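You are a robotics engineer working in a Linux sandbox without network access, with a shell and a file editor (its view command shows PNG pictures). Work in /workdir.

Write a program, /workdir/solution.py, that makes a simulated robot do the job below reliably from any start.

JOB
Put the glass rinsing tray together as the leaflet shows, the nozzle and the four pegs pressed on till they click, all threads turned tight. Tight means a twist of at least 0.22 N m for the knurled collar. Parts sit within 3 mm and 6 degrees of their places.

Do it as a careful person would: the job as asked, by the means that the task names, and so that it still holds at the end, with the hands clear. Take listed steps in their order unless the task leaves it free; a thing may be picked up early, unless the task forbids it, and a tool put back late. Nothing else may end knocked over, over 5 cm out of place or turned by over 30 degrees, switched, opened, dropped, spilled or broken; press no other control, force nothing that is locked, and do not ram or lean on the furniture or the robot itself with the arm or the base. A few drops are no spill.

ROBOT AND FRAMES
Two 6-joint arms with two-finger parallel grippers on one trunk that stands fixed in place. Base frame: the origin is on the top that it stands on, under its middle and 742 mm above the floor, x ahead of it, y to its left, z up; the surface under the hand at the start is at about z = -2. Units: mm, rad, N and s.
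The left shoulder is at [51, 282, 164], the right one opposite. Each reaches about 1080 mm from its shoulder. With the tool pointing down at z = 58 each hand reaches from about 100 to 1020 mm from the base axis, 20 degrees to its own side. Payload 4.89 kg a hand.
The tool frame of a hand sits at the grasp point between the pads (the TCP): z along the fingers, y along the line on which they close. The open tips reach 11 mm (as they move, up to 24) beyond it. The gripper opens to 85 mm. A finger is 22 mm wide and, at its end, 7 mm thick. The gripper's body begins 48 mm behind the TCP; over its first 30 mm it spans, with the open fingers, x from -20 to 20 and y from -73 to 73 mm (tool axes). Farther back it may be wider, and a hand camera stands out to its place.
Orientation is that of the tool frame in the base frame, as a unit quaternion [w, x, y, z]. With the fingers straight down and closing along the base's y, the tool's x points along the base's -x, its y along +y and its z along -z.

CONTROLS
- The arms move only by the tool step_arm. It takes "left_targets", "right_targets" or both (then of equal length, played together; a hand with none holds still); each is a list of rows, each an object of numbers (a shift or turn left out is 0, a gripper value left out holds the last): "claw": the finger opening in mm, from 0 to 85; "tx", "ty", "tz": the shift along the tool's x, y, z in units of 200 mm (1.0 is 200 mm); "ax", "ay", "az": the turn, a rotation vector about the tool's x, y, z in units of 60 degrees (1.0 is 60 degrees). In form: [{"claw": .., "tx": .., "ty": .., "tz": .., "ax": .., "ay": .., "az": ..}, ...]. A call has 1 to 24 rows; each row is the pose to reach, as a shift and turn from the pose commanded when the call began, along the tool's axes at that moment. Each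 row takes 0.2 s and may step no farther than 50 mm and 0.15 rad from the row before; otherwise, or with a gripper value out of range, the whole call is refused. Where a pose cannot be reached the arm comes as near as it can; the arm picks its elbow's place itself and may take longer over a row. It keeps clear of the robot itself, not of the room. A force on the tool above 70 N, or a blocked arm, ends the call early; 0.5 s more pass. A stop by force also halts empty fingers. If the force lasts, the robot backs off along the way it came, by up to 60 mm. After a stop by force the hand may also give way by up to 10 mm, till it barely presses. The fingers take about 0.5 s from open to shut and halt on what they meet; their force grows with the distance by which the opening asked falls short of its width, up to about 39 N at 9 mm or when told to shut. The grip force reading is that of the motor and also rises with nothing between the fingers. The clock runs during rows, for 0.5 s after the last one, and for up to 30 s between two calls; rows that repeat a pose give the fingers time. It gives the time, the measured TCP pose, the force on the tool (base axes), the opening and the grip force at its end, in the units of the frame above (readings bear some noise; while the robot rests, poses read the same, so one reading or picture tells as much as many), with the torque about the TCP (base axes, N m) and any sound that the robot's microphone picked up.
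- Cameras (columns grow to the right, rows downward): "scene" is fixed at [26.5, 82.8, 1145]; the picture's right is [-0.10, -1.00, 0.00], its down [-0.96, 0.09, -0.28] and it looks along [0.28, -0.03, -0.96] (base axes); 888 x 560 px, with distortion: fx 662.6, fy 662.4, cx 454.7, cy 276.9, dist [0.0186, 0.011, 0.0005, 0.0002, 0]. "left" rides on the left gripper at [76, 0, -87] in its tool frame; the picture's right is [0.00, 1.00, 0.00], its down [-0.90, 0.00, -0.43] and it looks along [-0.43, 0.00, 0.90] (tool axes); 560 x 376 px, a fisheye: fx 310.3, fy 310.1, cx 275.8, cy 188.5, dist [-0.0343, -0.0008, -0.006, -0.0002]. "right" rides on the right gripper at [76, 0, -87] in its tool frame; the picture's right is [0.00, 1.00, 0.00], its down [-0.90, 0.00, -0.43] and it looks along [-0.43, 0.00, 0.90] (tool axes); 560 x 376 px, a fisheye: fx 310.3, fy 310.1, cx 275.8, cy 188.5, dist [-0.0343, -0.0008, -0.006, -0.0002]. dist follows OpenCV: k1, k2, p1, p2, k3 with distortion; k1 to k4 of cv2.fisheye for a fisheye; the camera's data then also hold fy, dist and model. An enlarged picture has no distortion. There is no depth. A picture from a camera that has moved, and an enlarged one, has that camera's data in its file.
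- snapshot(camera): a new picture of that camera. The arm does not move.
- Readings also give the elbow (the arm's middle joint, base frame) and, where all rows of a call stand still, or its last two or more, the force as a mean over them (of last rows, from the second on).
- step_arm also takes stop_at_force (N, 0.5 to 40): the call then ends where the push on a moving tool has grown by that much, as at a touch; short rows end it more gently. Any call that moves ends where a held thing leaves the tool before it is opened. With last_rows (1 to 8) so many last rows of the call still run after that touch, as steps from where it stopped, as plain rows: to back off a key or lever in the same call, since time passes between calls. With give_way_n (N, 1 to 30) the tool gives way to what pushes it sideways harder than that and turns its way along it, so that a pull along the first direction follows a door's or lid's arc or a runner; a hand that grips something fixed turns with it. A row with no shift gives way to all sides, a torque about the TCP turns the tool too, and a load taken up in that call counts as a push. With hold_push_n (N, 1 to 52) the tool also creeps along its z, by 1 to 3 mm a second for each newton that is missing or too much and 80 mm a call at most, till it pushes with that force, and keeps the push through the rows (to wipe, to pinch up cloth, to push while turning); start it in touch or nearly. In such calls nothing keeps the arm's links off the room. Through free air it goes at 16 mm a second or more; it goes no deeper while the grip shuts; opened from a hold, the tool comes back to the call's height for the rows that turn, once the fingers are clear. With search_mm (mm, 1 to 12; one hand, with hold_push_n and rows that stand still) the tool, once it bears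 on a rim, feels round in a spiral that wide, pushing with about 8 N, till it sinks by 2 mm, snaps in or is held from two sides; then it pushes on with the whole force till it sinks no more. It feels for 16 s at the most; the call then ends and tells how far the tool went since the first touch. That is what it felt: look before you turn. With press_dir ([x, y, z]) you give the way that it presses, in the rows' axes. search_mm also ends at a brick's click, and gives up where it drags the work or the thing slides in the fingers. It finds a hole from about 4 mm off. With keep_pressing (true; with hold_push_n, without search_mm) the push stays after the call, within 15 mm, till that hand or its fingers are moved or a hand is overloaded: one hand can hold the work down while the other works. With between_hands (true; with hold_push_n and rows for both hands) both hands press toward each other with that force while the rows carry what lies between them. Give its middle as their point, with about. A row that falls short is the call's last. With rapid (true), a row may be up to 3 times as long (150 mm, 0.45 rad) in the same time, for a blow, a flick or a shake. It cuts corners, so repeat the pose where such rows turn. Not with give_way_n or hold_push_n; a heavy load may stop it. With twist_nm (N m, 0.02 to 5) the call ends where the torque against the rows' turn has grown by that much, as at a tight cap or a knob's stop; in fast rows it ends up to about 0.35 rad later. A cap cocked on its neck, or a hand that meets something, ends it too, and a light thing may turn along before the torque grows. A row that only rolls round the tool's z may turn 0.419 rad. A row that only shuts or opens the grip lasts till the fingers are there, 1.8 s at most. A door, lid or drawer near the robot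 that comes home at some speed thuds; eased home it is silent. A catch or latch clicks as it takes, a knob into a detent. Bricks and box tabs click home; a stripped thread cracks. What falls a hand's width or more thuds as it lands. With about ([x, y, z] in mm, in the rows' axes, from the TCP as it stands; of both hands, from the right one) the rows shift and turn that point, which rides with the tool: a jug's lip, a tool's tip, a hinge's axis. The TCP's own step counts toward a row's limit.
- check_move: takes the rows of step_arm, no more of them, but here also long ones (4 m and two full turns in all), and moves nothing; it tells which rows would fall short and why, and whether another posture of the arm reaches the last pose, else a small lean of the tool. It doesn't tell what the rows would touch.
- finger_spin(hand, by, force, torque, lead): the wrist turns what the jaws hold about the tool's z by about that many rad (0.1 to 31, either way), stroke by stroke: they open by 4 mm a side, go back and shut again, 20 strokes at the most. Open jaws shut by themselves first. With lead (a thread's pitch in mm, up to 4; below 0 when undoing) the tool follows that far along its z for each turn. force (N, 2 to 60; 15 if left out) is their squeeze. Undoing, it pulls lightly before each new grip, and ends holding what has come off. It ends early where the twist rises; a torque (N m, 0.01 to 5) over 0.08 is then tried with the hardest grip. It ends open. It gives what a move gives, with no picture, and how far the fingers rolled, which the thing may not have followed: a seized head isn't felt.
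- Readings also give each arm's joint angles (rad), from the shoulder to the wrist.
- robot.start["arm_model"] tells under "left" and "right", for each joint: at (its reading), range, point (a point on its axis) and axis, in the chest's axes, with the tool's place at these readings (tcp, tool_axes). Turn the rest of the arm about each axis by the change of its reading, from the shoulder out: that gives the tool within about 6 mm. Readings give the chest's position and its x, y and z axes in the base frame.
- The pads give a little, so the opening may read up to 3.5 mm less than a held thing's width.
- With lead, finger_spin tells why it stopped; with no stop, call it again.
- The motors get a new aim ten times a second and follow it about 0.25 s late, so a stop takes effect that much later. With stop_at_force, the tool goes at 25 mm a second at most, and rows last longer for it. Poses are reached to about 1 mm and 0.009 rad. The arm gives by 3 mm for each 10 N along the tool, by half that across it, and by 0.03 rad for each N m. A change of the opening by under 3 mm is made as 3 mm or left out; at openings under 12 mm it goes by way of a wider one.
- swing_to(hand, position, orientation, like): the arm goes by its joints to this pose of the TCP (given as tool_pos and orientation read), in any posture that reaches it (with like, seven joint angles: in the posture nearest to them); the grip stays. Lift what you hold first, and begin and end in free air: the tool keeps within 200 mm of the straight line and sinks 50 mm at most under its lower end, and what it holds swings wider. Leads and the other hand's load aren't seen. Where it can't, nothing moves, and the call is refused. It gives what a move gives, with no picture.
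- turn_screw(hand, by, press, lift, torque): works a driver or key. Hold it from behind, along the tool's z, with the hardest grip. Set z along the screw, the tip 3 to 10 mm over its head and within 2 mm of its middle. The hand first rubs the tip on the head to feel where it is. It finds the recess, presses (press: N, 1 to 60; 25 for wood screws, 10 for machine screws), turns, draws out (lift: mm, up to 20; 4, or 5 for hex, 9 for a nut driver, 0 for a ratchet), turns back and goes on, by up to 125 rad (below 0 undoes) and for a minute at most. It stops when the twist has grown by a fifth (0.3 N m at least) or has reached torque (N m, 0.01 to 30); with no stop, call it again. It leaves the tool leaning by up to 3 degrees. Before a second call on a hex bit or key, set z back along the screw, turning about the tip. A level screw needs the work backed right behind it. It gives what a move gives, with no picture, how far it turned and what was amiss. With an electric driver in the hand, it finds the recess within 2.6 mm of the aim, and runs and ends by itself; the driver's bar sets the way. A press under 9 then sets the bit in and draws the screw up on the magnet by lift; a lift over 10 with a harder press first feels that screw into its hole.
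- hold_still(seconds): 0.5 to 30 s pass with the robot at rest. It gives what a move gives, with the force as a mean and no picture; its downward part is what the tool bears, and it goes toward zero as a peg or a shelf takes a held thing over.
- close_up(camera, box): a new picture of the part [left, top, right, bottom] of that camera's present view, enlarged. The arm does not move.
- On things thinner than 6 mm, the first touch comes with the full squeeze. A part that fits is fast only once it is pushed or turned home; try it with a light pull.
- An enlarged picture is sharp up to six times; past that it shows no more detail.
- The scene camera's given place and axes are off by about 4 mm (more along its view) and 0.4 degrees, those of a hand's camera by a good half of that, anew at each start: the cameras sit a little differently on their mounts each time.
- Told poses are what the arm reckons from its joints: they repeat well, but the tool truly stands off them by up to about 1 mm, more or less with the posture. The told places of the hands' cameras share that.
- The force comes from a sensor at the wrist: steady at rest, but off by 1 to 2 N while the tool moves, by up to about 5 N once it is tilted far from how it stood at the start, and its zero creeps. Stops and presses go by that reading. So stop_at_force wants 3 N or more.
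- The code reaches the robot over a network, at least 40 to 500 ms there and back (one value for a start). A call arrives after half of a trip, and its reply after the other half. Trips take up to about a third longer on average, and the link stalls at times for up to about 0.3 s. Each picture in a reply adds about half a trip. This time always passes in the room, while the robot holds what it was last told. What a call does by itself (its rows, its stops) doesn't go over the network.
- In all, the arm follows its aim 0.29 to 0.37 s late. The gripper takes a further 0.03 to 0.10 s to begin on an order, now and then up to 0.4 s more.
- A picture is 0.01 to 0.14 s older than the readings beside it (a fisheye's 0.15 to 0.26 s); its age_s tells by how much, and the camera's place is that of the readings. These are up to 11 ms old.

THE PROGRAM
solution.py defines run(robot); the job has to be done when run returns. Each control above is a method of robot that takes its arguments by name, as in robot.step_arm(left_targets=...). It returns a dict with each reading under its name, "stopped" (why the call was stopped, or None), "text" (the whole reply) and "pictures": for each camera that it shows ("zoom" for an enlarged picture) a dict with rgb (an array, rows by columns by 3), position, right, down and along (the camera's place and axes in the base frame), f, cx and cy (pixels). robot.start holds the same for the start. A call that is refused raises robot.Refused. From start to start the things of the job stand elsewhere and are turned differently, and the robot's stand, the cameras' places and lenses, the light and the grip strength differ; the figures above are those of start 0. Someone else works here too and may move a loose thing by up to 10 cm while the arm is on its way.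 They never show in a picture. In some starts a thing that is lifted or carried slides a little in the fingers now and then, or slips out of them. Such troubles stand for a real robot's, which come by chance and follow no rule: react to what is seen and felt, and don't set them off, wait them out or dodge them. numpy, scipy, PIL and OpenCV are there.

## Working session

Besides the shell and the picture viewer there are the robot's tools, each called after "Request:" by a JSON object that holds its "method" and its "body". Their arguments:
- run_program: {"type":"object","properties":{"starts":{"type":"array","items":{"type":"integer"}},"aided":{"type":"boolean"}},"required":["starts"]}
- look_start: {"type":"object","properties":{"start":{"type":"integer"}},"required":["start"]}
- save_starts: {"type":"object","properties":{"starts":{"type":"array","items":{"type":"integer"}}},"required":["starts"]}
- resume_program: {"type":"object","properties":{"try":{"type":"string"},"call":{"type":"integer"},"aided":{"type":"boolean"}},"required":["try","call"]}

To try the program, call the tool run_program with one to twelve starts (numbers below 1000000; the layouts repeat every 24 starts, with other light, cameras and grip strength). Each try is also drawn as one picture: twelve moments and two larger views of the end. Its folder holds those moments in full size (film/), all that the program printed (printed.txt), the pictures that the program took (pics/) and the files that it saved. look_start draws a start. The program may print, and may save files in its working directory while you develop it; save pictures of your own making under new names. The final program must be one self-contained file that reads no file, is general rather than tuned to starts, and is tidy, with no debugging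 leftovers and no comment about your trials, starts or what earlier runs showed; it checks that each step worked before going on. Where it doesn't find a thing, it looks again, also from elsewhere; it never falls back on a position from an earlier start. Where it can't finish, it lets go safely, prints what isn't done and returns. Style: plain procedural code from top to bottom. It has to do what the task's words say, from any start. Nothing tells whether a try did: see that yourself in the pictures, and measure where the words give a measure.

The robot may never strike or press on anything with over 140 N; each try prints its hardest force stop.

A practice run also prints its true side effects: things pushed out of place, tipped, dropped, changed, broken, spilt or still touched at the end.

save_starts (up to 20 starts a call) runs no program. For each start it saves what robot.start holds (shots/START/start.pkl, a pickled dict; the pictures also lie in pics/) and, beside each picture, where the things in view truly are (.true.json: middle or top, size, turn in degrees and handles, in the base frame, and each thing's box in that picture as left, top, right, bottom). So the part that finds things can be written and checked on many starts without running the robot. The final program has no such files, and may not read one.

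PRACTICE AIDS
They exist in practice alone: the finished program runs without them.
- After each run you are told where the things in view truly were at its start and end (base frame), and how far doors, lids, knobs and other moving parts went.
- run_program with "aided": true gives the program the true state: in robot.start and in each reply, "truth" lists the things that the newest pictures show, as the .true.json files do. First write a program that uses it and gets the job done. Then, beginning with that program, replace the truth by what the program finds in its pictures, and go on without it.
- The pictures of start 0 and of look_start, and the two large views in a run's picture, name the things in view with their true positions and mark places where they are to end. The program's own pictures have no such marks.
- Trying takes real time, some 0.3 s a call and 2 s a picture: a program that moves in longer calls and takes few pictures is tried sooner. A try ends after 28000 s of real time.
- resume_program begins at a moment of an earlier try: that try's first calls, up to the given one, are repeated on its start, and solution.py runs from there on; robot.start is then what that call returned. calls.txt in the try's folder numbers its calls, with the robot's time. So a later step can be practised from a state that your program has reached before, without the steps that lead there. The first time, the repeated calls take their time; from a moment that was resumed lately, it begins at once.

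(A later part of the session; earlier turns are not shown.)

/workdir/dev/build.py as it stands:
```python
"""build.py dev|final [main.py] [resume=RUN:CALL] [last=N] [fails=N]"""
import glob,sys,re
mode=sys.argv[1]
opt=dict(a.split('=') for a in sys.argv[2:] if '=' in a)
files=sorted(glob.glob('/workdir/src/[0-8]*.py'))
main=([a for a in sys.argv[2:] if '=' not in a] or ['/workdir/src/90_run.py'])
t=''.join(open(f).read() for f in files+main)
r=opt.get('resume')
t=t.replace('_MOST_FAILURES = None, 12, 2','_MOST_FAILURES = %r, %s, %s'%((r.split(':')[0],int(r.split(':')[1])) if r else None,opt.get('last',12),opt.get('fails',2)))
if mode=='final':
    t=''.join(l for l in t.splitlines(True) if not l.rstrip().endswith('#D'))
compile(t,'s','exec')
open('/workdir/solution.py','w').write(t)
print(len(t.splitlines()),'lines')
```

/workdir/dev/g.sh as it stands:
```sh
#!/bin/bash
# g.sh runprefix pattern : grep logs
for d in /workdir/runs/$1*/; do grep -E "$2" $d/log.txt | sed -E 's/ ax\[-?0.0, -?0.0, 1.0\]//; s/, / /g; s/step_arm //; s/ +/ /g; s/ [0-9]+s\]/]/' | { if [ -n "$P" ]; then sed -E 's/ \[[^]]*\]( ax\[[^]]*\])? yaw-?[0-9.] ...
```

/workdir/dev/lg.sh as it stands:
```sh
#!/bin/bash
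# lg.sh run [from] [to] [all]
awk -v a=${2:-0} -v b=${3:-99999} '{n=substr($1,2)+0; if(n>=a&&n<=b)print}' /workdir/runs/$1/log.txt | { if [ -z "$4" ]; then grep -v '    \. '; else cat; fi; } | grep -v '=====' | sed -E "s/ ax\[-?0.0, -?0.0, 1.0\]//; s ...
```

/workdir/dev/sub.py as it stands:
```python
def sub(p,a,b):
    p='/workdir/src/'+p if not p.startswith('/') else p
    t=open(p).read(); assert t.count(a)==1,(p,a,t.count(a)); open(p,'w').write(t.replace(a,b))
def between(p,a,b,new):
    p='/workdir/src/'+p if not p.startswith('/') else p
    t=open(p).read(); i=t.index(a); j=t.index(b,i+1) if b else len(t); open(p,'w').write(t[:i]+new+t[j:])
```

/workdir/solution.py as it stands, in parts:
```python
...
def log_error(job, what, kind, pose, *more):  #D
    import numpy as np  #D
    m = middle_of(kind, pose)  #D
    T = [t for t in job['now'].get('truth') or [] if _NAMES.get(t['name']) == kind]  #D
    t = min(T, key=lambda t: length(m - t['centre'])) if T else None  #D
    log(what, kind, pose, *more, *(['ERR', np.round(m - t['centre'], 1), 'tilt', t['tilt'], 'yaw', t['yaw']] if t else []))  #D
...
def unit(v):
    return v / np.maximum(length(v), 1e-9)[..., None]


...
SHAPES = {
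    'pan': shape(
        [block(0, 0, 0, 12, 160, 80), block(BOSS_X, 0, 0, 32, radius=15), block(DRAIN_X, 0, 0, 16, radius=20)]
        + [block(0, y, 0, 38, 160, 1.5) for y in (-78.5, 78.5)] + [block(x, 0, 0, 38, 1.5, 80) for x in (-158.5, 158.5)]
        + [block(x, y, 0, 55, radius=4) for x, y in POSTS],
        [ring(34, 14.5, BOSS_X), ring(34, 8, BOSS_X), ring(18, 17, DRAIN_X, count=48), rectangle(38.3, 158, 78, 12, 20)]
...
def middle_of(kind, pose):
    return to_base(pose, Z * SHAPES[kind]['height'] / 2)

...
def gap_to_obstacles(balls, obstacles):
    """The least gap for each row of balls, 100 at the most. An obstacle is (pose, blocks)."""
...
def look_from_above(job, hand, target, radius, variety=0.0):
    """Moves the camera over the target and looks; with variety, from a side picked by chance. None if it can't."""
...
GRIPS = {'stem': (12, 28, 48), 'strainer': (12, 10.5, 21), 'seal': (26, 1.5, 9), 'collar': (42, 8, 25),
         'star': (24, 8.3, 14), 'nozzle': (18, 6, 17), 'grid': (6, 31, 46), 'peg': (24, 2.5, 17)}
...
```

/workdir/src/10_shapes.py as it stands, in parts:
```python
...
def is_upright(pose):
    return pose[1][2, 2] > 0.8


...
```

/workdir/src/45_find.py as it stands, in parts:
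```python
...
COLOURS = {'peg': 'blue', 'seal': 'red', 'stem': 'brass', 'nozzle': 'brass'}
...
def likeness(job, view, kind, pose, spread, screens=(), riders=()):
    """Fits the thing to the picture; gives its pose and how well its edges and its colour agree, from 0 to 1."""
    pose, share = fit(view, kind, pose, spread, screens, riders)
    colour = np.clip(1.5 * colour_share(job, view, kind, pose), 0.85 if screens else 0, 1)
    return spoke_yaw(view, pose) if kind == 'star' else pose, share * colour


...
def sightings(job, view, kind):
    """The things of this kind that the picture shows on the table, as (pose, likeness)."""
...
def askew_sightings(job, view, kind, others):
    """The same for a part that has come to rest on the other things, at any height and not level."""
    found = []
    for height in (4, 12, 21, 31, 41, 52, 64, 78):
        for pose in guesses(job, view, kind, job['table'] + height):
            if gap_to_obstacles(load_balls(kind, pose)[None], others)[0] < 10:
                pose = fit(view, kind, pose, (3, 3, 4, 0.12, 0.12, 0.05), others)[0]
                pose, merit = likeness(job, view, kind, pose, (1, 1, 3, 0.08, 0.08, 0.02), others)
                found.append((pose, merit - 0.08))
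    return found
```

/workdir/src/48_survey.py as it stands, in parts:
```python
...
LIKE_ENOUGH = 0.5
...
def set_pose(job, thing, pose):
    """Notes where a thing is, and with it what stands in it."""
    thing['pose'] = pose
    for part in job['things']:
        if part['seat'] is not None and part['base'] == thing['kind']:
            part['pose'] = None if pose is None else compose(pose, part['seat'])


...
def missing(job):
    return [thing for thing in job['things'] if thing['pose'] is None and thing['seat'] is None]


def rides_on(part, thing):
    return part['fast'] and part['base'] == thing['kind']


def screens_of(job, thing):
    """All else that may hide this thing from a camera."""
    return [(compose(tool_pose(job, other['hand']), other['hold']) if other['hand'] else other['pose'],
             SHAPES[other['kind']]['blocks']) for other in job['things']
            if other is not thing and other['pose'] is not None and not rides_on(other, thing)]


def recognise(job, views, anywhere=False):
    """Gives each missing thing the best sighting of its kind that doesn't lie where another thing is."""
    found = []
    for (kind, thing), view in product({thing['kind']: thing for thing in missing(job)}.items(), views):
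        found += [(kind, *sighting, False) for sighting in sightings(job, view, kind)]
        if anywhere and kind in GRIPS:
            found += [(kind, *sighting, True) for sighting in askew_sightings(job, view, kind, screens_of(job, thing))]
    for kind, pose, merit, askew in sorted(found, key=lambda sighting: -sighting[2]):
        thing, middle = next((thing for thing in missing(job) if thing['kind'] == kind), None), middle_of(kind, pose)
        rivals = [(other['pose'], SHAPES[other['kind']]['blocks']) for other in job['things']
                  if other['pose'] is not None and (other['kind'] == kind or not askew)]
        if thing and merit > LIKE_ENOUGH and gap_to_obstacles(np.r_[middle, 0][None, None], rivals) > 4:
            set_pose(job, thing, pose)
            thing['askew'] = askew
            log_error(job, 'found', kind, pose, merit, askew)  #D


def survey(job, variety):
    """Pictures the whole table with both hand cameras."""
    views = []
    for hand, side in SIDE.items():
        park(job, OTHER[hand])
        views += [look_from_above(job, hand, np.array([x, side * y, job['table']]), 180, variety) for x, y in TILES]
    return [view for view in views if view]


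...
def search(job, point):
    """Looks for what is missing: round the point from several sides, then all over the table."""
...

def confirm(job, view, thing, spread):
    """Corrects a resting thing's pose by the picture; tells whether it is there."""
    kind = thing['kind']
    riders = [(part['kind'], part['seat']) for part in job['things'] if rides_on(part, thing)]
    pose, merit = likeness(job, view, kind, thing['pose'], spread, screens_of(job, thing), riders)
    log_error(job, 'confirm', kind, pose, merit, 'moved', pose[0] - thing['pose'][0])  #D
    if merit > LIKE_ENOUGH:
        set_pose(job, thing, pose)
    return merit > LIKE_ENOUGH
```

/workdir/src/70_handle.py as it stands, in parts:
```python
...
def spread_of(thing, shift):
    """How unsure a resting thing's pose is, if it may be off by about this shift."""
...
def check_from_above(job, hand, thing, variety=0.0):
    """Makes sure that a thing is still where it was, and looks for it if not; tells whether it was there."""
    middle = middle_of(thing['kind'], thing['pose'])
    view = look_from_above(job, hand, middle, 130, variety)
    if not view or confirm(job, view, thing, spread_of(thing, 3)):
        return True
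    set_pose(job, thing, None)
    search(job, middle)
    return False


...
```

```bash
cd /workdir && cat > /tmp/e.py <<'E'
exec(open('/workdir/dev/sub.py').read())
between('48_survey.py',"def recognise(","def survey",'''def is_new(job, view, kind, pose, askew):
    """Whether a sighting is not merely a known thing of the same look, nor lies on the table where another one is."""
    middle = middle_of(kind, pose)
    sight = np.c_[middle + np.outer(np.arange(-90, 91, 3), unit(view['pose'][0] - middle)), np.zeros(61)][:, None]
    for other in job['things']:
        if other['pose'] is not None:
            gaps = gap_to_obstacles(sight, [(other['pose'], SHAPES[other['kind']]['blocks'])])
            alike = COLOURS.get(other['kind'], other['kind']) == COLOURS.get(kind, kind)
            if alike and gaps.min() < 3 or not askew and gaps[30] < 4:
                return False
    return True


def recognise(job, views, anywhere=False):
    """Gives each missing thing the best new sighting of its kind; unusual ways to rest count for less."""
    found = []
    for (kind, thing), view in product({thing['kind']: thing for thing in missing(job)}.items(), views):
        for askew in range(1 + (anywhere and kind in GRIPS)):
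            for pose, merit in askew_sightings(job, view, kind, screens_of(job, thing)) if askew else sightings(job, view, kind):
                unusual = askew + (is_upright(pose) == (kind in ('peg', 'stem')))
                found.append((merit - 0.08 * unusual, view, kind, pose, askew))
    for merit, view, kind, pose, askew in sorted(found, key=lambda sighting: -sighting[0]):
        thing = next((thing for thing in missing(job) if thing['kind'] == kind), None)
        if thing and merit > LIKE_ENOUGH and is_new(job, view, kind, pose, askew):
            set_pose(job, thing, pose)
            thing['askew'] = askew
            log_error(job, 'found', kind, pose, merit, askew)  #D


''')
sub('45_find.py',"""                pose, merit = likeness(job, view, kind, pose, (1, 1, 3, 0.08, 0.08, 0.02), others)
                found.append((pose, merit - 0.08))
""","""                found.append(likeness(job, view, kind, pose, (1, 1, 3, 0.08, 0.08, 0.02), others))
""")
between('48_survey.py',"def confirm(","    log_error",'''def confirm(job, view, thing, *spreads):
    """Corrects a resting thing's pose by the picture; tells whether it is there."""
    kind, pose = thing['kind'], thing['pose']
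    riders = [(part['kind'], part['seat']) for part in job['things'] if rides_on(part, thing)]
    for spread in spreads:
        pose, merit = likeness(job, view, kind, pose, spread, screens_of(job, thing), riders)
''')
sub('70_handle.py',"""    set_pose(job, thing, None)
    search(job, middle)
    return False
""","""    if thing['kind'] != 'pan':
        set_pose(job, thing, None)
        search(job, middle)
    elif not confirm(job, look_from_above(job, hand, middle, 170, 6) or view, thing, spread_of(thing, 45), spread_of(thing, 4)):
        raise RuntimeError('the pan is not where it was')
    return False
""")
E
python3 /tmp/e.py; python3 dev/build.py dev fails=3; python3 -m pyflakes solution.py 2>&1 | head
```

```text
1551 lines
python3.13: No module named pyflakes
```

Request:
{"method": "run_program", "body": {"starts": [49,60,68,71,53,54,69,63,61,48,50,51], "aided": true}}

```text
start 49: the program ran to its end; ended at 1197 s after 712 calls; force stops 0; side effects: none; picture: runs/020_start49/film.png
truly, at the start (base frame, mm): rinser pan middle [235.0, -132.0, 21.0], turned 165.0 degrees; drain strainer middle [438.0, 319.0, 4.0], turned -90.0 degrees; valve stem middle [353.0, -511.0, 36.0], turned -74.0 degrees; red seal middle [457.0, -491.0, -2.0], turned 134.0 degrees; black rinser star middle [300.0, -346.0, 1.0], turned -140.0 degrees; drip grid middle [245.0, 202.0, 17.0], turned -87.0 degrees; drip grid middle [262.0, 401.0, 17.0], turned 167.0 degrees; knurled collar middle [521.0, -538.0, 6.0], turned 134.0 degrees; spray nozzle middle [417.0, 243.0, 4.0], turned 85.0 degrees; blue glass peg middle [152.0, -319.0, 4.0], turned 16.0 degrees; blue glass peg middle [486.0, -317.0, 4.0], turned 168.0 degrees; blue glass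 peg middle [420.0, -311.0, 4.0], turned 160.0 degrees; blue glass peg middle [573.0, -450.0, 4.0], turned 172.0 degrees; leaflet middle [580.0, 8.0, 126.0], turned -88.0 degrees; stem holder middle [353.0, -511.0, 5.0], turned -74.0 degrees
truly, at the end (base frame, mm): rinser pan middle [233.0, -134.0, 21.0], turned 165.0 degrees; drain strainer middle [247.0, -138.0, 16.0], turned -150.0 degrees; valve stem middle [139.0, -110.0, 42.0], turned 15.0 degrees; red seal middle [140.0, -109.0, 32.0], turned -151.0 degrees; black rinser star middle [139.0, -110.0, 60.0], turned -131.0 degrees; drip grid middle [337.0, -161.0, 29.0], turned 165.0 degrees; drip grid middle [247.0, -138.0, 29.0], turned 165.0 degrees; knurled collar middle [140.0, -110.0, 30.0], turned -169.0 degrees; spray nozzle middle [139.0, -110.0, 78.0], turned 21.0 degrees; blue glass peg middle [235.0, -184.0, 69.0], turned 2.0 degrees; blue glass peg middle [259.0, -91.0, 69.0], turned 30.0 degrees; blue glass peg middle [349.0, -114.0, 69.0], turned 15.0 degrees; blue glass peg middle [325.0, -208.0, 69.0], turned -135.0 degrees
At the grid: the arm stopped on its way: stopped in row 16 (left hand): the held thing left the tool; the commanded pose is now the measured one
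The tray is put together.

start 60: the program ran to its end; ended at 1301 s after 782 calls; force stops 0; side effects: none; picture: runs/020_start60/film.png
truly, at the start (base frame, mm): rinser pan middle [257.0, 64.0, 20.0], turned -161.0 degrees; drain strainer middle [262.0, 247.0, 3.0], turned -62.0 degrees; valve stem middle [398.0, -384.0, 35.0], turned -79.0 degrees; red seal middle [428.0, -187.0, -3.0], turned -73.0 degrees; black rinser star middle [136.0, -271.0, -1.0], turned 55.0 degrees; drip grid middle [499.0, 342.0, 15.0], turned -69.0 degrees; drip grid middle [197.0, 431.0, 15.0], turned -173.0 degrees; knurled collar middle [557.0, -333.0, 5.0], turned 89.0 degrees; spray nozzle middle [301.0, 359.0, 3.0], turned -130.0 degrees; blue glass peg middle [303.0, -221.0, 2.0], turned 141.0 degrees; blue glass peg middle [334.0, -119.0, 2.0], turned -93.0 degrees; blue glass peg middle [319.0, -377.0, 2.0], turned -17.0 degrees; blue glass peg middle [469.0, -338.0, 2.0], turned 150.0 degrees; leaflet middle [567.0, 22.0, 125.0], turned -82.0 degrees; stem holder middle [398.0, -384.0, 3.0], turned -79.0 degrees
truly, at the end (base frame, mm): rinser pan middle [256.0, 63.0, 20.0], turned -161.0 degrees; drain strainer middle [270.0, 68.0, 15.0], turned -87.0 degrees; valve stem middle [165.0, 30.0, 41.0], turned 4.0 degrees; red seal middle [166.0, 31.0, 31.0], turned -54.0 degrees; black rinser star middle [165.0, 30.0, 58.0], turned 79.0 degrees; drip grid middle [358.0, 99.0, 27.0], turned -160.0 degrees; drip grid middle [271.0, 68.0, 27.0], turned 20.0 degrees; knurled collar middle [166.0, 31.0, 28.0], turned 149.0 degrees; spray nozzle middle [165.0, 30.0, 76.0], turned 177.0 degrees; blue glass peg middle [342.0, 144.0, 68.0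], turned -176.0 degrees; blue glass peg middle [374.0, 53.0, 68.0], turned 146.0 degrees; blue glass peg middle [286.0, 22.0, 68.0], turned 3.0 degrees; blue glass peg middle [254.0, 113.0, 68.0], turned -168.0 degrees
At the seal: the seal is not in the fingers
At the seal: the seal is not in the fingers
At the collar: the collar is not in the fingers
At the nozzle: the arm stopped on its way: stopped in row 5 (right hand): the held thing left the tool; the commanded pose is now the measured one
At the peg: the peg is not in the fingers
The tray is put together.

start 68: the program ran to its end; ended at 702 s after 355 calls; force stops 0; side effects: none; picture: runs/020_start68/film.png
truly, at the start (base frame, mm): rinser pan middle [168.0, -65.0, 22.0], turned -87.0 degrees; drain strainer middle [309.0, 32.0, 5.0], turned -171.0 degrees; valve stem middle [361.0, -323.0, 37.0], turned -85.0 degrees; red seal middle [285.0, -295.0, -1.0], turned 95.0 degrees; black rinser star middle [470.0, -228.0, 1.0], turned -84.0 degrees; drip grid middle [81.0, 191.0, 17.0], turned 68.0 degrees; drip grid middle [312.0, 461.0, 17.0], turned 99.0 degrees; knurled collar middle [484.0, -402.0, 7.0], turned -65.0 degrees; spray nozzle middle [202.0, 204.0, 5.0], turned 12.0 degrees; blue glass peg middle [340.0, -76.0, 4.0], turned 22.0 degrees; blue glass peg middle [210.0, -486.0, 4.0], turned -162.0 degrees; blue glass peg middle [248.0, -368.0, 4.0], turned 160.0 degrees; leaflet middle [508.0, 88.0, 127.0], turned -84.0 degrees; stem holder middle [361.0, -323.0, 5.0], turned -85.0 degrees
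truly, at the end (base frame, mm): rinser pan middle [168.0, -65.0, 22.0], turned -87.0 degrees; drain strainer middle [309.0, 32.0, 5.0], turned -171.0 degrees; valve stem middle [198.0, -146.0, 26.0], turned -53.0 degrees; red seal middle [285.0, -295.0, -1.0], turned 95.0 degrees; black rinser star middle [470.0, -228.0, 1.0], turned -84.0 degrees; drip grid middle [81.0, 191.0, 17.0], turned 68.0 degrees; drip grid middle [312.0, 461.0, 17.0], turned 99.0 degrees; knurled collar middle [484.0, -402.0, 7.0], turned -65.0 degrees; spray nozzle middle [202.0, 204.0, 5.0], turned 12.0 degrees; blue glass peg middle [340.0, -76.0, 4.0], turned 22.0 degrees; blue glass peg middle [210.0, -486.0, 4.0], turned -162.0 degrees; blue glass peg middle [112.0, -308.0, 4.0], turned 178.0 degrees; blue glass peg middle [248.0, -368.0, 4.0], turned 160.0 degrees
At the stem: the stem is not seen on its seat
At the stem: the stem could not be taken
At the stem: the stem could not be taken
At the stem: the stem is not in the fingers
Not done: stem, strainer, seal, collar, star, nozzle, grid, grid, peg, peg, peg, peg

start 71: the program ran to its end; ended at 1503 s after 875 calls; force stops 0; side effects: none; picture: runs/020_start71/film.png
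truly, at the start (base frame, mm): rinser pan middle [272.0, -93.0, 23.0], turned -88.0 degrees; drain strainer middle [147.0, -39.0, 6.0], turned 157.0 degrees; valve stem middle [357.0, -487.0, 38.0], turned -71.0 degrees; red seal middle [432.0, -198.0, 0.0], turned -165.0 degrees; black rinser star middle [350.0, -357.0, 2.0], turned -158.0 degrees; drip grid middle [309.0, 146.0, 18.0], turned -89.0 degrees; drip grid middle [324.0, 306.0, 18.0], turned -80.0 degrees; knurled collar middle [525.0, -503.0, 8.0], turned 42.0 degrees; spray nozzle middle [166.0, 119.0, 6.0], turned 44.0 degrees; blue glass peg middle [390.0, -50.0, 5.0], turned 105.0 degrees; blue glass peg middle [446.0, -542.0, 5.0], turned -154.0 degrees; blue glass peg middle [584.0, -382.0, 5.0], turned 35.0 degrees; stem holder middle [357.0, -487.0, 6.0], turned -71.0 degrees; leaflet middle [587.0, -108.0, 128.0], turned -93.0 degrees
truly, at the end (base frame, mm): rinser pan middle [270.0, -93.0, 23.0], turned -89.0 degrees; drain strainer middle [270.0, -78.0, 18.0], turned -112.0 degrees; valve stem middle [272.0, -190.0, 44.0], turned -15.0 degrees; red seal middle [272.0, -189.0, 34.0], turned 180.0 degrees; black rinser star middle [272.0, -190.0, 61.0], turned -147.0 degrees; drip grid middle [268.0, 15.0, 30.0], turned -89.0 degrees; drip grid middle [270.0, -78.0, 30.0], turned -89.0 degrees; knurled collar middle [272.0, -189.0, 32.0], turned 85.0 degrees; spray nozzle middle [272.0, -190.0, 80.0], turned 0.0 degrees; blue glass peg middle [316.0, 16.0, 72.0], turned -119.0 degrees; blue glass peg middle [222.0, -79.0, 71.0], turned 70.0 degrees; blue glass peg middle [318.0, -77.0, 71.0], turned -105.0 degrees; blue glass peg middle [220.0, 14.0, 72.0], turned -88.0 degrees
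At the peg: the peg is not on its seat
At the peg: the peg is not on its seat
At the peg: the peg is not on its seat
The tray is put together.

start 53: the program ran to its end; ended at 1041 s after 643 calls; force stops 0; side effects: none; picture: runs/020_start53/film.png
truly, at the start (base frame, mm): rinser pan middle [258.0, 49.0, 24.0], turned -15.0 degrees; drain strainer middle [470.0, 116.0, 7.0], turned -15.0 degrees; valve stem middle [410.0, -438.0, 39.0], turned -100.0 degrees; red seal middle [169.0, -109.0, 1.0], turned 139.0 degrees; black rinser star middle [349.0, -184.0, 4.0], turned 25.0 degrees; drip grid middle [310.0, 251.0, 20.0], turned -81.0 degrees; drip grid middle [315.0, 421.0, 20.0], turned 41.0 degrees; knurled collar middle [542.0, -283.0, 9.0], turned -84.0 degrees; spray nozzle middle [448.0, 386.0, 7.0], turned 165.0 degrees; blue glass peg middle [360.0, -313.0, 7.0], turned 42.0 degrees; blue glass peg middle [225.0, -237.0, 7.0], turned 32.0 degrees; blue glass peg middle [470.0, -283.0, 7.0], turned -137.0 degrees; blue glass peg middle [520.0, -412.0, 7.0], turned 22.0 degrees; leaflet middle [618.0, -8.0, 129.0], turned -88.0 degrees; stem holder middle [410.0, -438.0, 8.0], turned -100.0 degrees
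truly, at the end (base frame, mm): rinser pan middle [257.0, 49.0, 24.0], turned -16.0 degrees; drain strainer middle [243.0, 52.0, 19.0], turned -46.0 degrees; valve stem middle [349.0, 23.0, 45.0], turned -37.0 degrees; black rinser star middle [350.0, 23.0, 63.0], turned 45.0 degrees; drip grid middle [154.0, 77.0, 32.0], turned 165.0 degrees; drip grid middle [243.0, 53.0, 32.0], turned -15.0 degrees; knurled collar middle [350.0, 23.0, 33.0], turned -43.0 degrees; spray nozzle middle [349.0, 23.0, 81.0], turned 118.0 degrees; blue glass peg middle [166.0, 124.0, 72.0], turned -76.0 degrees; blue glass peg middle [256.0, 99.0, 72.0], turned -75.0 degrees; blue glass peg middle [230.0, 6.0, 72.0], turned 147.0 degrees; blue glass peg middle [140.0, 31.0, 72.0], turned -134.0 degrees
The tray is put together.

start 54: the program ran to its end; ended at 1112 s after 682 calls; force stops 0; side effects: none; picture: runs/020_start54/film.png
truly, at the start (base frame, mm): rinser pan middle [247.0, 82.0, 21.0], turned 174.0 degrees; drain strainer middle [441.0, 310.0, 4.0], turned -110.0 degrees; valve stem middle [412.0, -189.0, 36.0], turned -96.0 degrees; red seal middle [167.0, -322.0, -2.0], turned -32.0 degrees; black rinser star middle [84.0, -146.0, 0.0], turned -54.0 degrees; drip grid middle [311.0, 263.0, 16.0], turned -81.0 degrees; drip grid middle [339.0, 536.0, 16.0], turned 168.0 degrees; knurled collar middle [596.0, -166.0, 6.0], turned -141.0 degrees; spray nozzle middle [498.0, 493.0, 4.0], turned 45.0 degrees; blue glass peg middle [426.0, -283.0, 3.0], turned -128.0 degrees; blue glass peg middle [445.0, -61.0, 3.0], turned 165.0 degrees; blue glass peg middle [281.0, -114.0, 3.0], turned -80.0 degrees; blue glass peg middle [328.0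, -369.0, 3.0], turned -91.0 degrees; leaflet middle [610.0, 178.0, 126.0], turned -99.0 degrees; stem holder middle [412.0, -189.0, 4.0], turned -96.0 degrees
truly, at the end (base frame, mm): rinser pan middle [246.0, 81.0, 21.0], turned 174.0 degrees; drain strainer middle [261.0, 80.0, 16.0], turned -147.0 degrees; valve stem middle [151.0, 90.0, 42.0], turned -37.0 degrees; black rinser star middle [151.0, 90.0, 59.0], turned -67.0 degrees; drip grid middle [354.0, 69.0, 28.0], turned 175.0 degrees; drip grid middle [261.0, 79.0, 28.0], turned -6.0 degrees; knurled collar middle [151.0, 91.0, 29.0], turned -112.0 degrees; spray nozzle middle [151.0, 90.0, 77.0], turned -36.0 degrees; blue glass peg middle [360.0, 118.0, 69.0], turned 164.0 degrees; blue glass peg middle [349.0, 21.0, 69.0], turned 129.0 degrees; blue glass peg middle [266.0, 127.0, 69.0], turned 175.0 degrees; blue glass peg middle [256.0, 31.0, 69.0], turned 144.0 degrees
At the stem: the stem is no longer where it was
The tray is put together.

start 69: the program ran to its end; ended at 870 s after 514 calls; force stops 0; side effects: none; picture: runs/020_start69/film.png
truly, at the start (base frame, mm): rinser pan middle [257.0, 42.0, 25.0], turned -86.0 degrees; drain strainer middle [343.0, 435.0, 8.0], turned 96.0 degrees; valve stem middle [390.0, -333.0, 40.0], turned -106.0 degrees; red seal middle [304.0, -202.0, 2.0], turned 86.0 degrees; black rinser star middle [166.0, -245.0, 5.0], turned 55.0 degrees; drip grid middle [345.0, 320.0, 21.0], turned -85.0 degrees; drip grid middle [199.0, 353.0, 21.0], turned -178.0 degrees; knurled collar middle [512.0, -227.0, 10.0], turned 62.0 degrees; spray nozzle middle [456.0, 243.0, 8.0], turned -128.0 degrees; blue glass peg middle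 [331.0, -429.0, 8.0], turned -128.0 degrees; blue glass peg middle [190.0, -360.0, 8.0], turned 137.0 degrees; blue glass peg middle [425.0, -34.0, 8.0], turned -7.0 degrees; blue glass peg middle [450.0, -128.0, 8.0], turned 116.0 degrees; leaflet middle [608.0, 61.0, 130.0], turned -89.0 degrees; stem holder middle [390.0, -333.0, 9.0], turned -106.0 degrees
truly, at the end (base frame, mm): rinser pan middle [256.0, 42.0, 25.0], turned -86.0 degrees; drain strainer middle [254.0, 57.0, 20.0], turned 25.0 degrees; valve stem middle [262.0, -54.0, 46.0], turned -56.0 degrees; red seal middle [262.0, -54.0, 36.0], turned 69.0 degrees; black rinser star middle [262.0, -54.0, 64.0], turned 31.0 degrees; drip grid middle [345.0, 320.0, 21.0], turned -85.0 degrees; drip grid middle [199.0, 353.0, 21.0], turned -178.0 degrees; knurled collar middle [263.0, -54.0, 34.0], turned 45.0 degrees; spray nozzle middle [240.0, -98.0, 19.0], turned -150.0 degrees; blue glass peg middle [331.0, -429.0, 8.0], turned -128.0 degrees; blue glass peg middle [190.0, -360.0, 8.0], turned 137.0 degrees; blue glass peg middle [425.0, -34.0, 8.0], turned -7.0 degrees; blue glass peg middle [450.0, -128.0, 8.0], turned 116.0 degrees
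At the seal: the arm stopped on its way: stopped in row 4 (left hand): the held thing left the tool; the commanded pose is now the measured one
At the collar: the collar is no longer where it was
At the nozzle: the arm stopped on its way: stopped in row 4 (left hand): the held thing left the tool; the commanded pose is now the measured one
At the nozzle: the nozzle does not go on its seat
At the nozzle: the nozzle is not on its seat
At the nozzle: no hand can bring the nozzle
Not done: nozzle, grid, grid, peg, peg, peg, peg

start 63: the program ran to its end; ended at 1497 s after 786 calls; force stops 0; side effects: none; picture: runs/020_start63/film.png
truly, at the start (base frame, mm): rinser pan middle [192.0, 141.0, 27.0], turned 0.0 degrees; drain strainer middle [149.0, 327.0, 10.0], turned 41.0 degrees; valve stem middle [330.0, -285.0, 42.0], turned -126.0 degrees; red seal middle [449.0, -423.0, 4.0], turned 78.0 degrees; black rinser star middle [139.0, -149.0, 7.0], turned 4.0 degrees; drip grid middle [293.0, 285.0, 23.0], turned -92.0 degrees; drip grid middle [321.0, 472.0, 23.0], turned 8.0 degrees; knurled collar middle [203.0, -347.0, 12.0], turned -152.0 degrees; spray nozzle middle [419.0, 387.0, 10.0], turned -44.0 degrees; blue glass peg middle [483.0, -311.0, 10.0], turned -8.0 degrees; blue glass peg middle [178.0, -244.0, 10.0], turned -86.0 degrees; blue glass peg middle [256.0, -84.0, 10.0], turned -99.0 degrees; blue glass peg middle [405.0, 72.0, 10.0], turned 112.0 degrees; leaflet middle [561.0, 83.0, 133.0], turned -92.0 degrees; stem holder middle [330.0, -285.0, 11.0], turned -126.0 degrees
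truly, at the end (base frame, mm): rinser pan middle [192.0, 141.0, 27.0], turned 0.0 degrees; drain strainer middle [176.0, 141.0, 22.0], turned 70.0 degrees; valve stem middle [288.0, 141.0, 48.0], turned -61.0 degrees; red seal middle [288.0, 141.0, 38.0], turned 152.0 degrees; black rinser star middle [287.0, 141.0, 66.0], turned -1.0 degrees; drip grid middle [83.0, 141.0, 35.0], turned 180.0 degrees; drip grid middle [176.0, 141.0, 35.0], turned -180.0 degrees; knurled collar middle [288.0, 141.0, 36.0], turned -65.0 degrees; spray nozzle middle [287.0, 141.0, 84.0], turned -89.0 degrees; blue glass peg middle [84.0, 93.0, 75.0], turned -105.0 degrees; blue glass peg middle [177.0, 189.0, 75.0], turned 165.0 degrees; blue glass peg middle [84.0, 189.0, 75.0], turned -164.0 degrees; blue glass peg middle [177.0, 93.0, 76.0], turned -162.0 degrees
At the strainer: the strainer is no longer where it was
At the peg: the peg is not on its seat
The tray is put together.

start 61: the program ran to its end; ended at 688 s after 362 calls; force stops 0; side effects: none; picture: runs/020_start61/film.png
truly, at the start (base frame, mm): rinser pan middle [159.0, 187.0, 24.0], turned 1.0 degrees; drain strainer middle [510.0, 338.0, 7.0], turned -14.0 degrees; valve stem middle [422.0, -338.0, 39.0], turned -114.0 degrees; red seal middle [131.0, -25.0, 1.0], turned -150.0 degrees; black rinser star middle [181.0, -257.0, 4.0], turned -41.0 degrees; drip grid middle [417.0, 159.0, 20.0], turned -13.0 degrees; drip grid middle [326.0, 435.0, 20.0], turned 82.0 degrees; knurled collar middle [620.0, -283.0, 9.0], turned 146.0 degrees; spray nozzle middle [526.0, 279.0, 7.0], turned -24.0 degrees; blue glass peg middle [389.0, -388.0, 7.0], turned -179.0 degrees; blue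 glass peg middle [331.0, -299.0, 7.0], turned 140.0 degrees; blue glass peg middle [461.0, -216.0, 7.0], turned -7.0 degrees; blue glass peg middle [531.0, -104.0, 8.0], turned 97.0 degrees; leaflet middle [644.0, 39.0, 129.0], turned -83.0 degrees; stem holder middle [422.0, -338.0, 8.0], turned -114.0 degrees
truly, at the end (base frame, mm): rinser pan middle [160.0, 186.0, 24.0], turned 1.0 degrees; drain strainer middle [145.0, 185.0, 19.0], turned -59.0 degrees; valve stem middle [256.0, 188.0, 45.0], turned -30.0 degrees; red seal middle [256.0, 188.0, 35.0], turned 120.0 degrees; black rinser star middle [256.0, 188.0, 63.0], turned -58.0 degrees; drip grid middle [417.0, 159.0, 20.0], turned -13.0 degrees; drip grid middle [326.0, 435.0, 20.0], turned 82.0 degrees; knurled collar middle [256.0, 187.0, 33.0], turned -140.0 degrees; spray nozzle middle [526.0, 279.0, 7.0], turned -24.0 degrees; blue glass peg middle [389.0, -388.0, 7.0], turned -179.0 degrees; blue glass peg middle [331.0, -299.0, 7.0], turned 140.0 degrees; blue glass peg middle [461.0, -216.0, 7.0], turned -7.0 degrees; blue glass peg middle [531.0, -104.0, 7.0], turned 98.0 degrees
At the star: the arm fell short of its aim
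At the star: the arm fell short of its aim
At the star: the arm fell short of its aim
At the star: the arm fell short of its aim
Not done: star, nozzle, grid, grid, peg, peg, peg, peg

start 48: the program ran to its end; ended at 1035 s after 602 calls; force stops 0; side effects: none; picture: runs/020_start48/film.png
truly, at the start (base frame, mm): rinser pan middle [234.0, 74.0, 20.0], turned 100.0 degrees; drain strainer middle [445.0, 154.0, 3.0], turned 168.0 degrees; valve stem middle [383.0, -284.0, 35.0], turned -113.0 degrees; red seal middle [390.0, 9.0, -3.0], turned 113.0 degrees; black rinser star middle [166.0, -185.0, 0.0], turned 112.0 degrees; drip grid middle [320.0, 331.0, 16.0], turned 89.0 degrees; drip grid middle [414.0, 491.0, 16.0], turned -66.0 degrees; knurled collar middle [270.0, -372.0, 5.0], turned 179.0 degrees; spray nozzle middle [187.0, 385.0, 3.0], turned 19.0 degrees; blue glass peg middle [564.0, -325.0, 3.0], turned 17.0 degrees; blue glass peg middle [459.0, -256.0, 3.0], turned 21.0 degrees; blue glass peg middle [517.0, -381.0, 3.0], turned -176.0 degrees; blue glass peg middle [396.0, -171.0, 3.0], turned 53.0 degrees; leaflet middle [594.0, 160.0, 125.0], turned -80.0 degrees; stem holder middle [383.0, -284.0, 4.0], turned -113.0 degrees
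truly, at the end (base frame, mm): rinser pan middle [233.0, 74.0, 20.0], turned 100.0 degrees; drain strainer middle [236.0, 59.0, 15.0], turned 179.0 degrees; red seal middle [216.0, 168.0, 31.0], turned 153.0 degrees; black rinser star middle [216.0, 168.0, 58.0], turned 159.0 degrees; drip grid middle [236.0, 59.0, 28.0], turned 100.0 degrees; drip grid middle [252.0, -32.0, 28.0], turned -80.0 degrees; knurled collar middle [216.0, 169.0, 29.0], turned -167.0 degrees; spray nozzle middle [216.0, 168.0, 77.0], turned -76.0 degrees; blue glass peg middle [205.0, -40.0, 68.0], turned -79.0 degrees; blue glass peg middle [258.0, 151.0, 14.0], turned -72.0 degrees; blue glass peg middle [517.0, -381.0, 3.0], turned -176.0 degrees; blue glass peg middle [300.0, -23.0, 68.0], turned 115.0 degrees
At the peg: the peg is not on its seat
At the peg: no hand can bring the peg
At the peg: no hand can bring the peg
At the peg: no hand can bring the peg
Not done: peg, peg

start 50: the program ran to its end; ended at 1159 s after 646 calls; force stops 0; side effects: none; picture: runs/020_start50/film.png
truly, at the start (base frame, mm): rinser pan middle [248.0, -12.0, 22.0], turned -85.0 degrees; drain strainer middle [428.0, 396.0, 5.0], turned 109.0 degrees; valve stem middle [219.0, -450.0, 37.0], turned -96.0 degrees; black rinser star middle [213.0, -277.0, 1.0], turned 167.0 degrees; drip grid middle [260.0, 239.0, 17.0], turned -105.0 degrees; drip grid middle [268.0, 423.0, 17.0], turned 54.0 degrees; knurled collar middle [301.0, -382.0, 7.0], turned 37.0 degrees; spray nozzle middle [380.0, -62.0, 5.0], turned 88.0 degrees; blue glass peg middle [494.0, -369.0, 4.0], turned -173.0 degrees; blue glass peg middle [469.0, -258.0, 4.0], turned 123.0 degrees; blue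 glass peg middle [438.0, -473.0, 4.0], turned 170.0 degrees; blue glass peg middle [369.0, -245.0, 4.0], turned -95.0 degrees; leaflet middle [532.0, 64.0, 127.0], turned -74.0 degrees; stem holder middle [219.0, -450.0, 5.0], turned -96.0 degrees
truly, at the end (base frame, mm): rinser pan middle [248.0, -11.0, 22.0], turned -85.0 degrees; drain strainer middle [247.0, 4.0, 17.0], turned 40.0 degrees; black rinser star middle [256.0, -106.0, 60.0], turned 157.0 degrees; drip grid middle [239.0, 96.0, 29.0], turned -85.0 degrees; drip grid middle [246.0, 4.0, 29.0], turned -85.0 degrees; knurled collar middle [257.0, -107.0, 30.0], turned 38.0 degrees; spray nozzle middle [257.0, -106.0, 78.0], turned 78.0 degrees; blue glass peg middle [191.0, 92.0, 70.0], turned -99.0 degrees; blue glass peg middle [293.0, 8.0, 70.0], turned -130.0 degrees; blue glass peg middle [287.0, 100.0, 71.0], turned -131.0 degrees; blue glass peg middle [199.0, -1.0, 70.0], turned -85.0 degrees
At the star: the star is not in the fingers
At the grid: the grid is not in the fingers
The tray is put together.

start 51: the program ran to its end; ended at 1525 s after 859 calls; force stops 0; side effects: none; picture: runs/020_start51/film.png
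truly, at the start (base frame, mm): rinser pan middle [293.0, -25.0, 18.0], turned -97.0 degrees; drain strainer middle [441.0, -91.0, 1.0], turned -46.0 degrees; valve stem middle [284.0, -485.0, 33.0], turned -122.0 degrees; red seal middle [428.0, -241.0, -5.0], turned 101.0 degrees; black rinser star middle [287.0, -309.0, -2.0], turned 180.0 degrees; drip grid middle [295.0, 197.0, 14.0], turned -98.0 degrees; drip grid middle [343.0, 378.0, 14.0], turned 82.0 degrees; knurled collar middle [186.0, -423.0, 3.0], turned 54.0 degrees; spray nozzle middle [399.0, 288.0, 1.0], turned 24.0 degrees; blue glass peg middle [448.0, -17.0, 1.0], turned -2.0 degrees; blue glass peg middle [412.0, -344.0, 1.0], turned 124.0 degrees; blue glass peg middle [397.0, -509.0, 1.0], turned -70.0 degrees; blue glass peg middle [162.0, -268.0, 1.0], turned 19.0 degrees; leaflet middle [605.0, -3.0, 124.0], turned -92.0 degrees; stem holder middle [284.0, -485.0, 2.0], turned -122.0 degrees
truly, at the end (base frame, mm): rinser pan middle [293.0, -25.0, 18.0], turned -97.0 degrees; drain strainer middle [295.0, -10.0, 13.0], turned -38.0 degrees; red seal middle [281.0, -120.0, 29.0], turned 93.0 degrees; black rinser star middle [281.0, -119.0, 57.0], turned -156.0 degrees; drip grid middle [306.0, 82.0, 26.0], turned -97.0 degrees; drip grid middle [295.0, -10.0, 26.0], turned 83.0 degrees; knurled collar middle [282.0, -120.0, 27.0], turned 93.0 degrees; spray nozzle middle [281.0, -119.0, 75.0], turned -73.0 degrees; blue glass peg middle [258.0, 88.0, 66.0], turned 142.0 degrees; blue glass peg middle [354.0, 77.0, 67.0], turned -142.0 degrees; blue glass peg middle [247.0, -4.0, 66.0], turned 127.0 degrees; blue glass peg middle [315.0, 23.0, 41.0], turned -143.0 degrees
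At the collar: the collar is no longer where it was
At the peg: the peg is not on its seat
At the peg: the peg is not on its seat
At the peg: the peg is not on its seat
At the peg: the peg is not on its seat
Not done: peg
```

```bash
cd /workdir && for s in 71 63 48 51; do grep -vE '    \. |=====|confirm|plan|touch' runs/020_start$s/log.txt | grep -B7 'TROUBLE peg the peg is not on' | grep -E 'held|slid|lowered|felt|leaning|heard|TROUBLE' | sed -E "s/, / /g; s/ [0-9]+s\]/]/; s/^/$s /" | cut -c1-170; done
```

```text
71 [451 v88] lowered grid [-15.33 0.15 12.9]
71 [481 v95] held peg [219.67 13.64 74.25] ax[-0.005 0.002 1.0] yaw46.0 0.65 ERR [-1.5 -1.3 -0.3] tilt 2 yaw 136.0
71 [483 v95] lowered peg [-108.05 -47.99 49.92]
71 [492 v97] leaning peg [225.26 8.17 41.47] ax[-0.044 0.058 0.997] yaw45.9 0.19 ERR [-31.3 -37.8 31.9] tilt 94 yaw 142.0
71 [494 v97] TROUBLE peg the peg is not on its seat
71 [540 v106] held peg [219.46 14.65 76.02] ax[0.003 -0.005 1.0] yaw-178.5 0.81 ERR [0.5 -0.5 0.5] tilt 1 yaw -57.0
71 [542 v106] lowered peg [-107.66 -48.6 49.05]
71 [551 v108] leaning peg [231.59 10.24 42.24] ax[-0.123 0.034 0.992] yaw-178.5 0.15 ERR [119.2 -60.6 72.5] tilt 94 yaw -165.0
71 [553 v108] TROUBLE peg the peg is not on its seat
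71 [717 v135] held peg [221.34 -78.53 76.77] ax[0.001 -0.004 1.0] yaw-163.7 0.59 ERR [0.4 -0.7 0.3] tilt 2 yaw 34.0
71 [717 v135] slid peg [221.64 -78.11 76.51] ax[-0.042 -0.009 0.999] yaw-163.8 0.73 [-0.41 -0.32 -0.36] [0.44 2.41 -0.02] ERR [-0.8 -0.4 -0.0] tilt 2 yaw 34.0
71 [719 v135] lowered peg [-15.23 -47.92 50.19]
71 [728 v137] leaning peg [224.41 -72.11 42.51] ax[0.046 -0.143 0.989] yaw-163.7 0.18 ERR [7.0 -90.2 5.6] tilt 2 yaw -88.0
71 [730 v137] TROUBLE peg the peg is not on its seat
63 [601 v113]    ! None | heard: snap
63 [627 v118] held peg [175.99 93.37 80.89] ax[0.004 0.0 1.0] yaw105.5 0.69 ERR [0.1 -0.6 -0.6] tilt 1 yaw -165.0
63 [629 v118] lowered peg [-15.59 -48.02 50.32]
63 [638 v120] leaning peg [175.05 97.62 45.83] ax[0.009 -0.079 0.997] yaw105.3 0.58 ERR [6.4 -24.2 7.2] tilt 50 yaw -167.0
63 [640 v120] TROUBLE peg the peg is not on its seat
48 [555 v104]    ! None | heard: snap
48 [582 v109] held peg [282.47 67.38 71.89] ax[-0.0 0.001 1.0] yaw174.9 0.81 ERR [-0.5 0.4 -0.6] tilt 1 yaw -95.0
48 [584 v109] lowered peg [-15.01 -48.05 48.84]
48 [593 v111] leaning peg [280.36 74.36 38.11] ax[-0.026 -0.012 1.0] yaw175.1 0.18 ERR [-20.6 96.9 5.6] tilt 0 yaw 115.0
48 [595 v111] TROUBLE peg the peg is not on its seat
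51 [683 v128] held peg [342.99 -15.32 70.19] ax[0.0 0.003 1.0] yaw142.8 0.71 ERR [-0.0 -0.2 -0.3] tilt 2 yaw -128.0
51 [685 v128] lowered peg [-15.43 47.62 49.0]
51 [694 v130] leaning peg [343.38 -8.17 36.37] ax[-0.008 -0.021 1.0] yaw142.7 0.15 ERR [19.1 -52.9 30.9] tilt 94 yaw -159.0
51 [696 v130] TROUBLE peg the peg is not on its seat
51 [745 v139] held peg [342.85 -15.03 70.72] ax[0.004 0.002 1.0] yaw143.0 0.73 ERR [-0.0 0.0 0.2] tilt 1 yaw -46.0
51 [747 v139] lowered peg [-15.27 47.66 49.08]
51 [756 v141] leaning peg [343.09 -8.85 36.54] ax[0.009 -0.006 1.0] yaw142.7 0.2 ERR [45.4 -35.1 31.0] tilt 94 yaw 78.0
51 [758 v141] TROUBLE peg the peg is not on its seat
51 [805 v150] held peg [343.69 -15.97 70.84] ax[-0.001 -0.001 1.0] yaw-22.0 0.66 ERR [-0.3 1.0 0.3] tilt 1 yaw -40.0
51 [807 v150] lowered peg [-14.88 48.28 49.42]
51 [816 v152] leaning peg [344.37 -6.56 37.49] ax[-0.095 -0.122 0.988] yaw-22.2 0.21 ERR [-13.0 -87.9 5.6] tilt 0 yaw -142.0
51 [818 v152] TROUBLE peg the peg is not on its seat
51 [844 v158] held peg [342.83 -15.53 70.85] ax[0.0 -0.0 1.0] yaw128.2 0.64 ERR [0.8 -0.5 0.3] tilt 1 yaw -178.0
51 [846 v158] lowered peg [-14.8 48.12 49.3]
51 [855 v160] leaning peg [340.3 -19.04 37.3] ax[-0.051 0.097 0.994] yaw128.0 0.18 ERR [23.5 -38.6 31.6] tilt 94 yaw -143.0
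51 [857 v160] TROUBLE peg the peg is not on its seat
```

```bash
cd /workdir && W=140 dev/lg.sh 020_start51 683 694 a;  W=140 dev/lg.sh 020_start53 612 640 a; P=1 dev/g.sh 020 'lowered peg|pressed peg|TROUBLE peg the peg is not on' | awk '{ if($4=="lowered") printf "\n%s %s ", $1,$8; else if($4=="pressed") printf "ok"; else printf "FELL"}' | tr -d ']' | tr '\n' ';'
```

```text
[683 v128] held peg [342.99 -15.32 70.19] ax[0.0 0.003 1.0] yaw142.8 0.71 ERR [-0.0 -0.2 -0.3] tilt 2 yaw -128.0
[684 v128] . right 1 [353.6 -24.3 86.3] F [0.0 -1.8 0.9] w 23.9 44.3
[685 v128] . right 17 g5 [353.4 -23.4 68.0] F [-0.2 -1.6 1.2] w 23.9 44.6
[685 v128] ! stopped in row 12 (right hand): touch
[685 v128] lowered peg [-15.43 47.62 49.0]
[686 v128] . right 3 [353.4 -23.4 68.0] F [0.1 -1.6 0.9] w 35.6 0.1
[687 v128] . right 7 [353.2 -23.8 168.3] F [-0.1 -1.8 1.1] w 35.6 0.1
[688 v128] . right 3 [353.2 -23.8 168.3] F [-0.2 -1.5 0.6] w 0.0 35.6
[689 v128] . right 8 [342.6 -14.7 155.8] F [0.2 -1.2 0.3] w 0.0 35.4
[691 v129] confirm pan [292.91 -24.08 -9.63] yaw-97.3 0.81 moved [0.03 -0.09 -0.43] ERR [-0.1 0.9 -0.1] tilt 0 yaw -97.0
[692 v129] . right 1 [342.5 -15.9 145.8] F [0.2 -0.5 1.1] w 0.0 34.8
[694 v130] leaning peg [343.38 -8.17 36.37] ax[-0.008 -0.021 1.0] yaw142.7 0.15 ERR [19.1 -52.9 30.9] tilt 94 yaw -159.0
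[612 v114] . left 5 [221.1 -229.8 73.7] F [1.0 -0.4 -1.8] w 24.0 40.9
[613 v114] . left 20 [272.6 102.2 101.9] F [-1.2 -2.5 -0.1] w 24.0 40.8
[615 v115] confirm pan [257.62 48.89 -3.14] yaw-15.5 0.68 moved [0.54 0.21 0.36] ERR [0.6 -0.1 0.4] tilt 0 yaw -16.0
[617 v116] held peg [256.49 98.12 75.24] ax[-0.006 0.002 1.0] yaw-165.8 0.58 ERR [-0.7 -0.8 -0.3] tilt 1 yaw -76.0
[618 v116] . left 1 [272.4 103.6 91.2] F [-1.8 -1.5 -0.6] w 24.0 40.8
[619 v116] . left 17 g5 [272.2 103.3 72.3] F [-0.2 -1.6 -0.7] w 24.0 40.4
[619 v116] ! stopped in row 12 (left hand): touch
[619 v116] lowered peg [-14.88 47.87 48.72]
[620 v116] . left 3 [272.2 103.4 72.3] F [-0.5 -1.3 -0.6] w 35.5 0.0
[621 v116] . left 7 [272.1 103.5 172.6] F [-0.8 -2.2 0.0] w 35.5 0.1
[622 v116] . right 5 [327.5 -440.9 645.9] F [0.2 0.4 -0.1] w 0.0 29.9
[623 v116] . left 3 [272.3 103.4 172.5] F [-0.7 -2.1 -0.2] w 0.0 33.4
[624 v116] . left 9 [255.8 98.9 162.4] F [-0.1 0.4 -1.0] w 0.0 32.7
[626 v117] confirm pan [256.93 48.32 -3.64] yaw-15.5 0.83 moved [-0.69 -0.57 -0.5] ERR [-0.1 -0.7 -0.1] tilt 0 yaw -16.0
[627 v117] . left 1 [255.6 98.7 152.0] F [-1.1 0.6 -0.1] w 0.0 33.2
[629 v118] leaning peg [254.44 98.95 42.53] ax[0.01 0.027 1.0] yaw-165.5 0.78 ERR [-1.2 -0.1 -4.0] tilt 2 yaw -75.0
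[630 v118] . left 1 [255.6 101.1 152.0] F [-0.2 0.2 -0.3] w 0.0 32.8
[631 v118] . left 11 g4 [256.0 100.8 140.1] F [0.0 0.2 -0.2] w 0.0 32.8
[631 v118] ! stopped in row 7 (left hand): touch
[632 v118] . left 1 [255.2 98.6 140.1] F [-0.9 1.2 4.3] w 0.0 30.8
[633 v118] . left 1 [255.3 97.9 139.9] F [0.0 1.1 6.9] w 0.0 31.0
[634 v118] . left 1 [254.3 99.1 137.3] F [-0.7 0.3 7.0] w 0.0 30.9
[635 v118] . left 1 [255.9 97.5 136.8] F [-0.1 0.9 10.9] w 0.0 30.8
[636 v118] . left 1 [255.9 99.0 136.4] F [-0.5 0.6 14.9] w 0.0 30.7
[637 v118] . left 1 [255.5 98.6 135.9] F [0.7 0.5 17.1] w 0.0 30.5
[638 v118] . left 1 [255.0 98.3 135.5] F [1.1 0.3 21.8] w 0.0 31.2
[639 v118] . left 1 [256.1 98.6 131.3] F [-0.2 0.8 17.8] w 0.0 30.5
[639 v118] ! None | heard: snap
[640 v118] . left 1 [255.1 98.3 131.1] F [0.2 1.3 23.1] w 0.0 30.6
[640 v118] pressed peg 23.2 [-0.17 -0.28 -0.5] 1 [-0.11 2.31 0.0]
;48 45.76 ok;48 48.48 ok;48 48.84 FELL;49 48.34 ok;49 47.76 ok;49 48.29 ok;49 50.59 ok;50 50.78 ok;50 52.02 ;50 51.79 ok;50 49.49 ok;51 46.11 ok;51 48.79 ok;51 50.84 ok;51 49.0 FELL;51 49.08 FELL;51 49.42 FELL;51 49.3 FELL;53 51.21 ok;53 48.17 ok;53 45.68 ok;53 48.72 ok;54 46.31 ok;54 46.93 ok;54 49.77 ok;54 47.15 ok;60 47.5 ok;60 50.11 ok;60 48.61 ok;60 46.36 ok;63 48.27 ok;63 50.18 ok;63 50.32 FELL;63 48.41 ok;63 47.79 ok;71 49.92 FELL;71 49.05 FELL;71 50.46 ok;71 46.83 ok;71 50.19 FELL;71 48.8 ok;71 49.25 ok
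```

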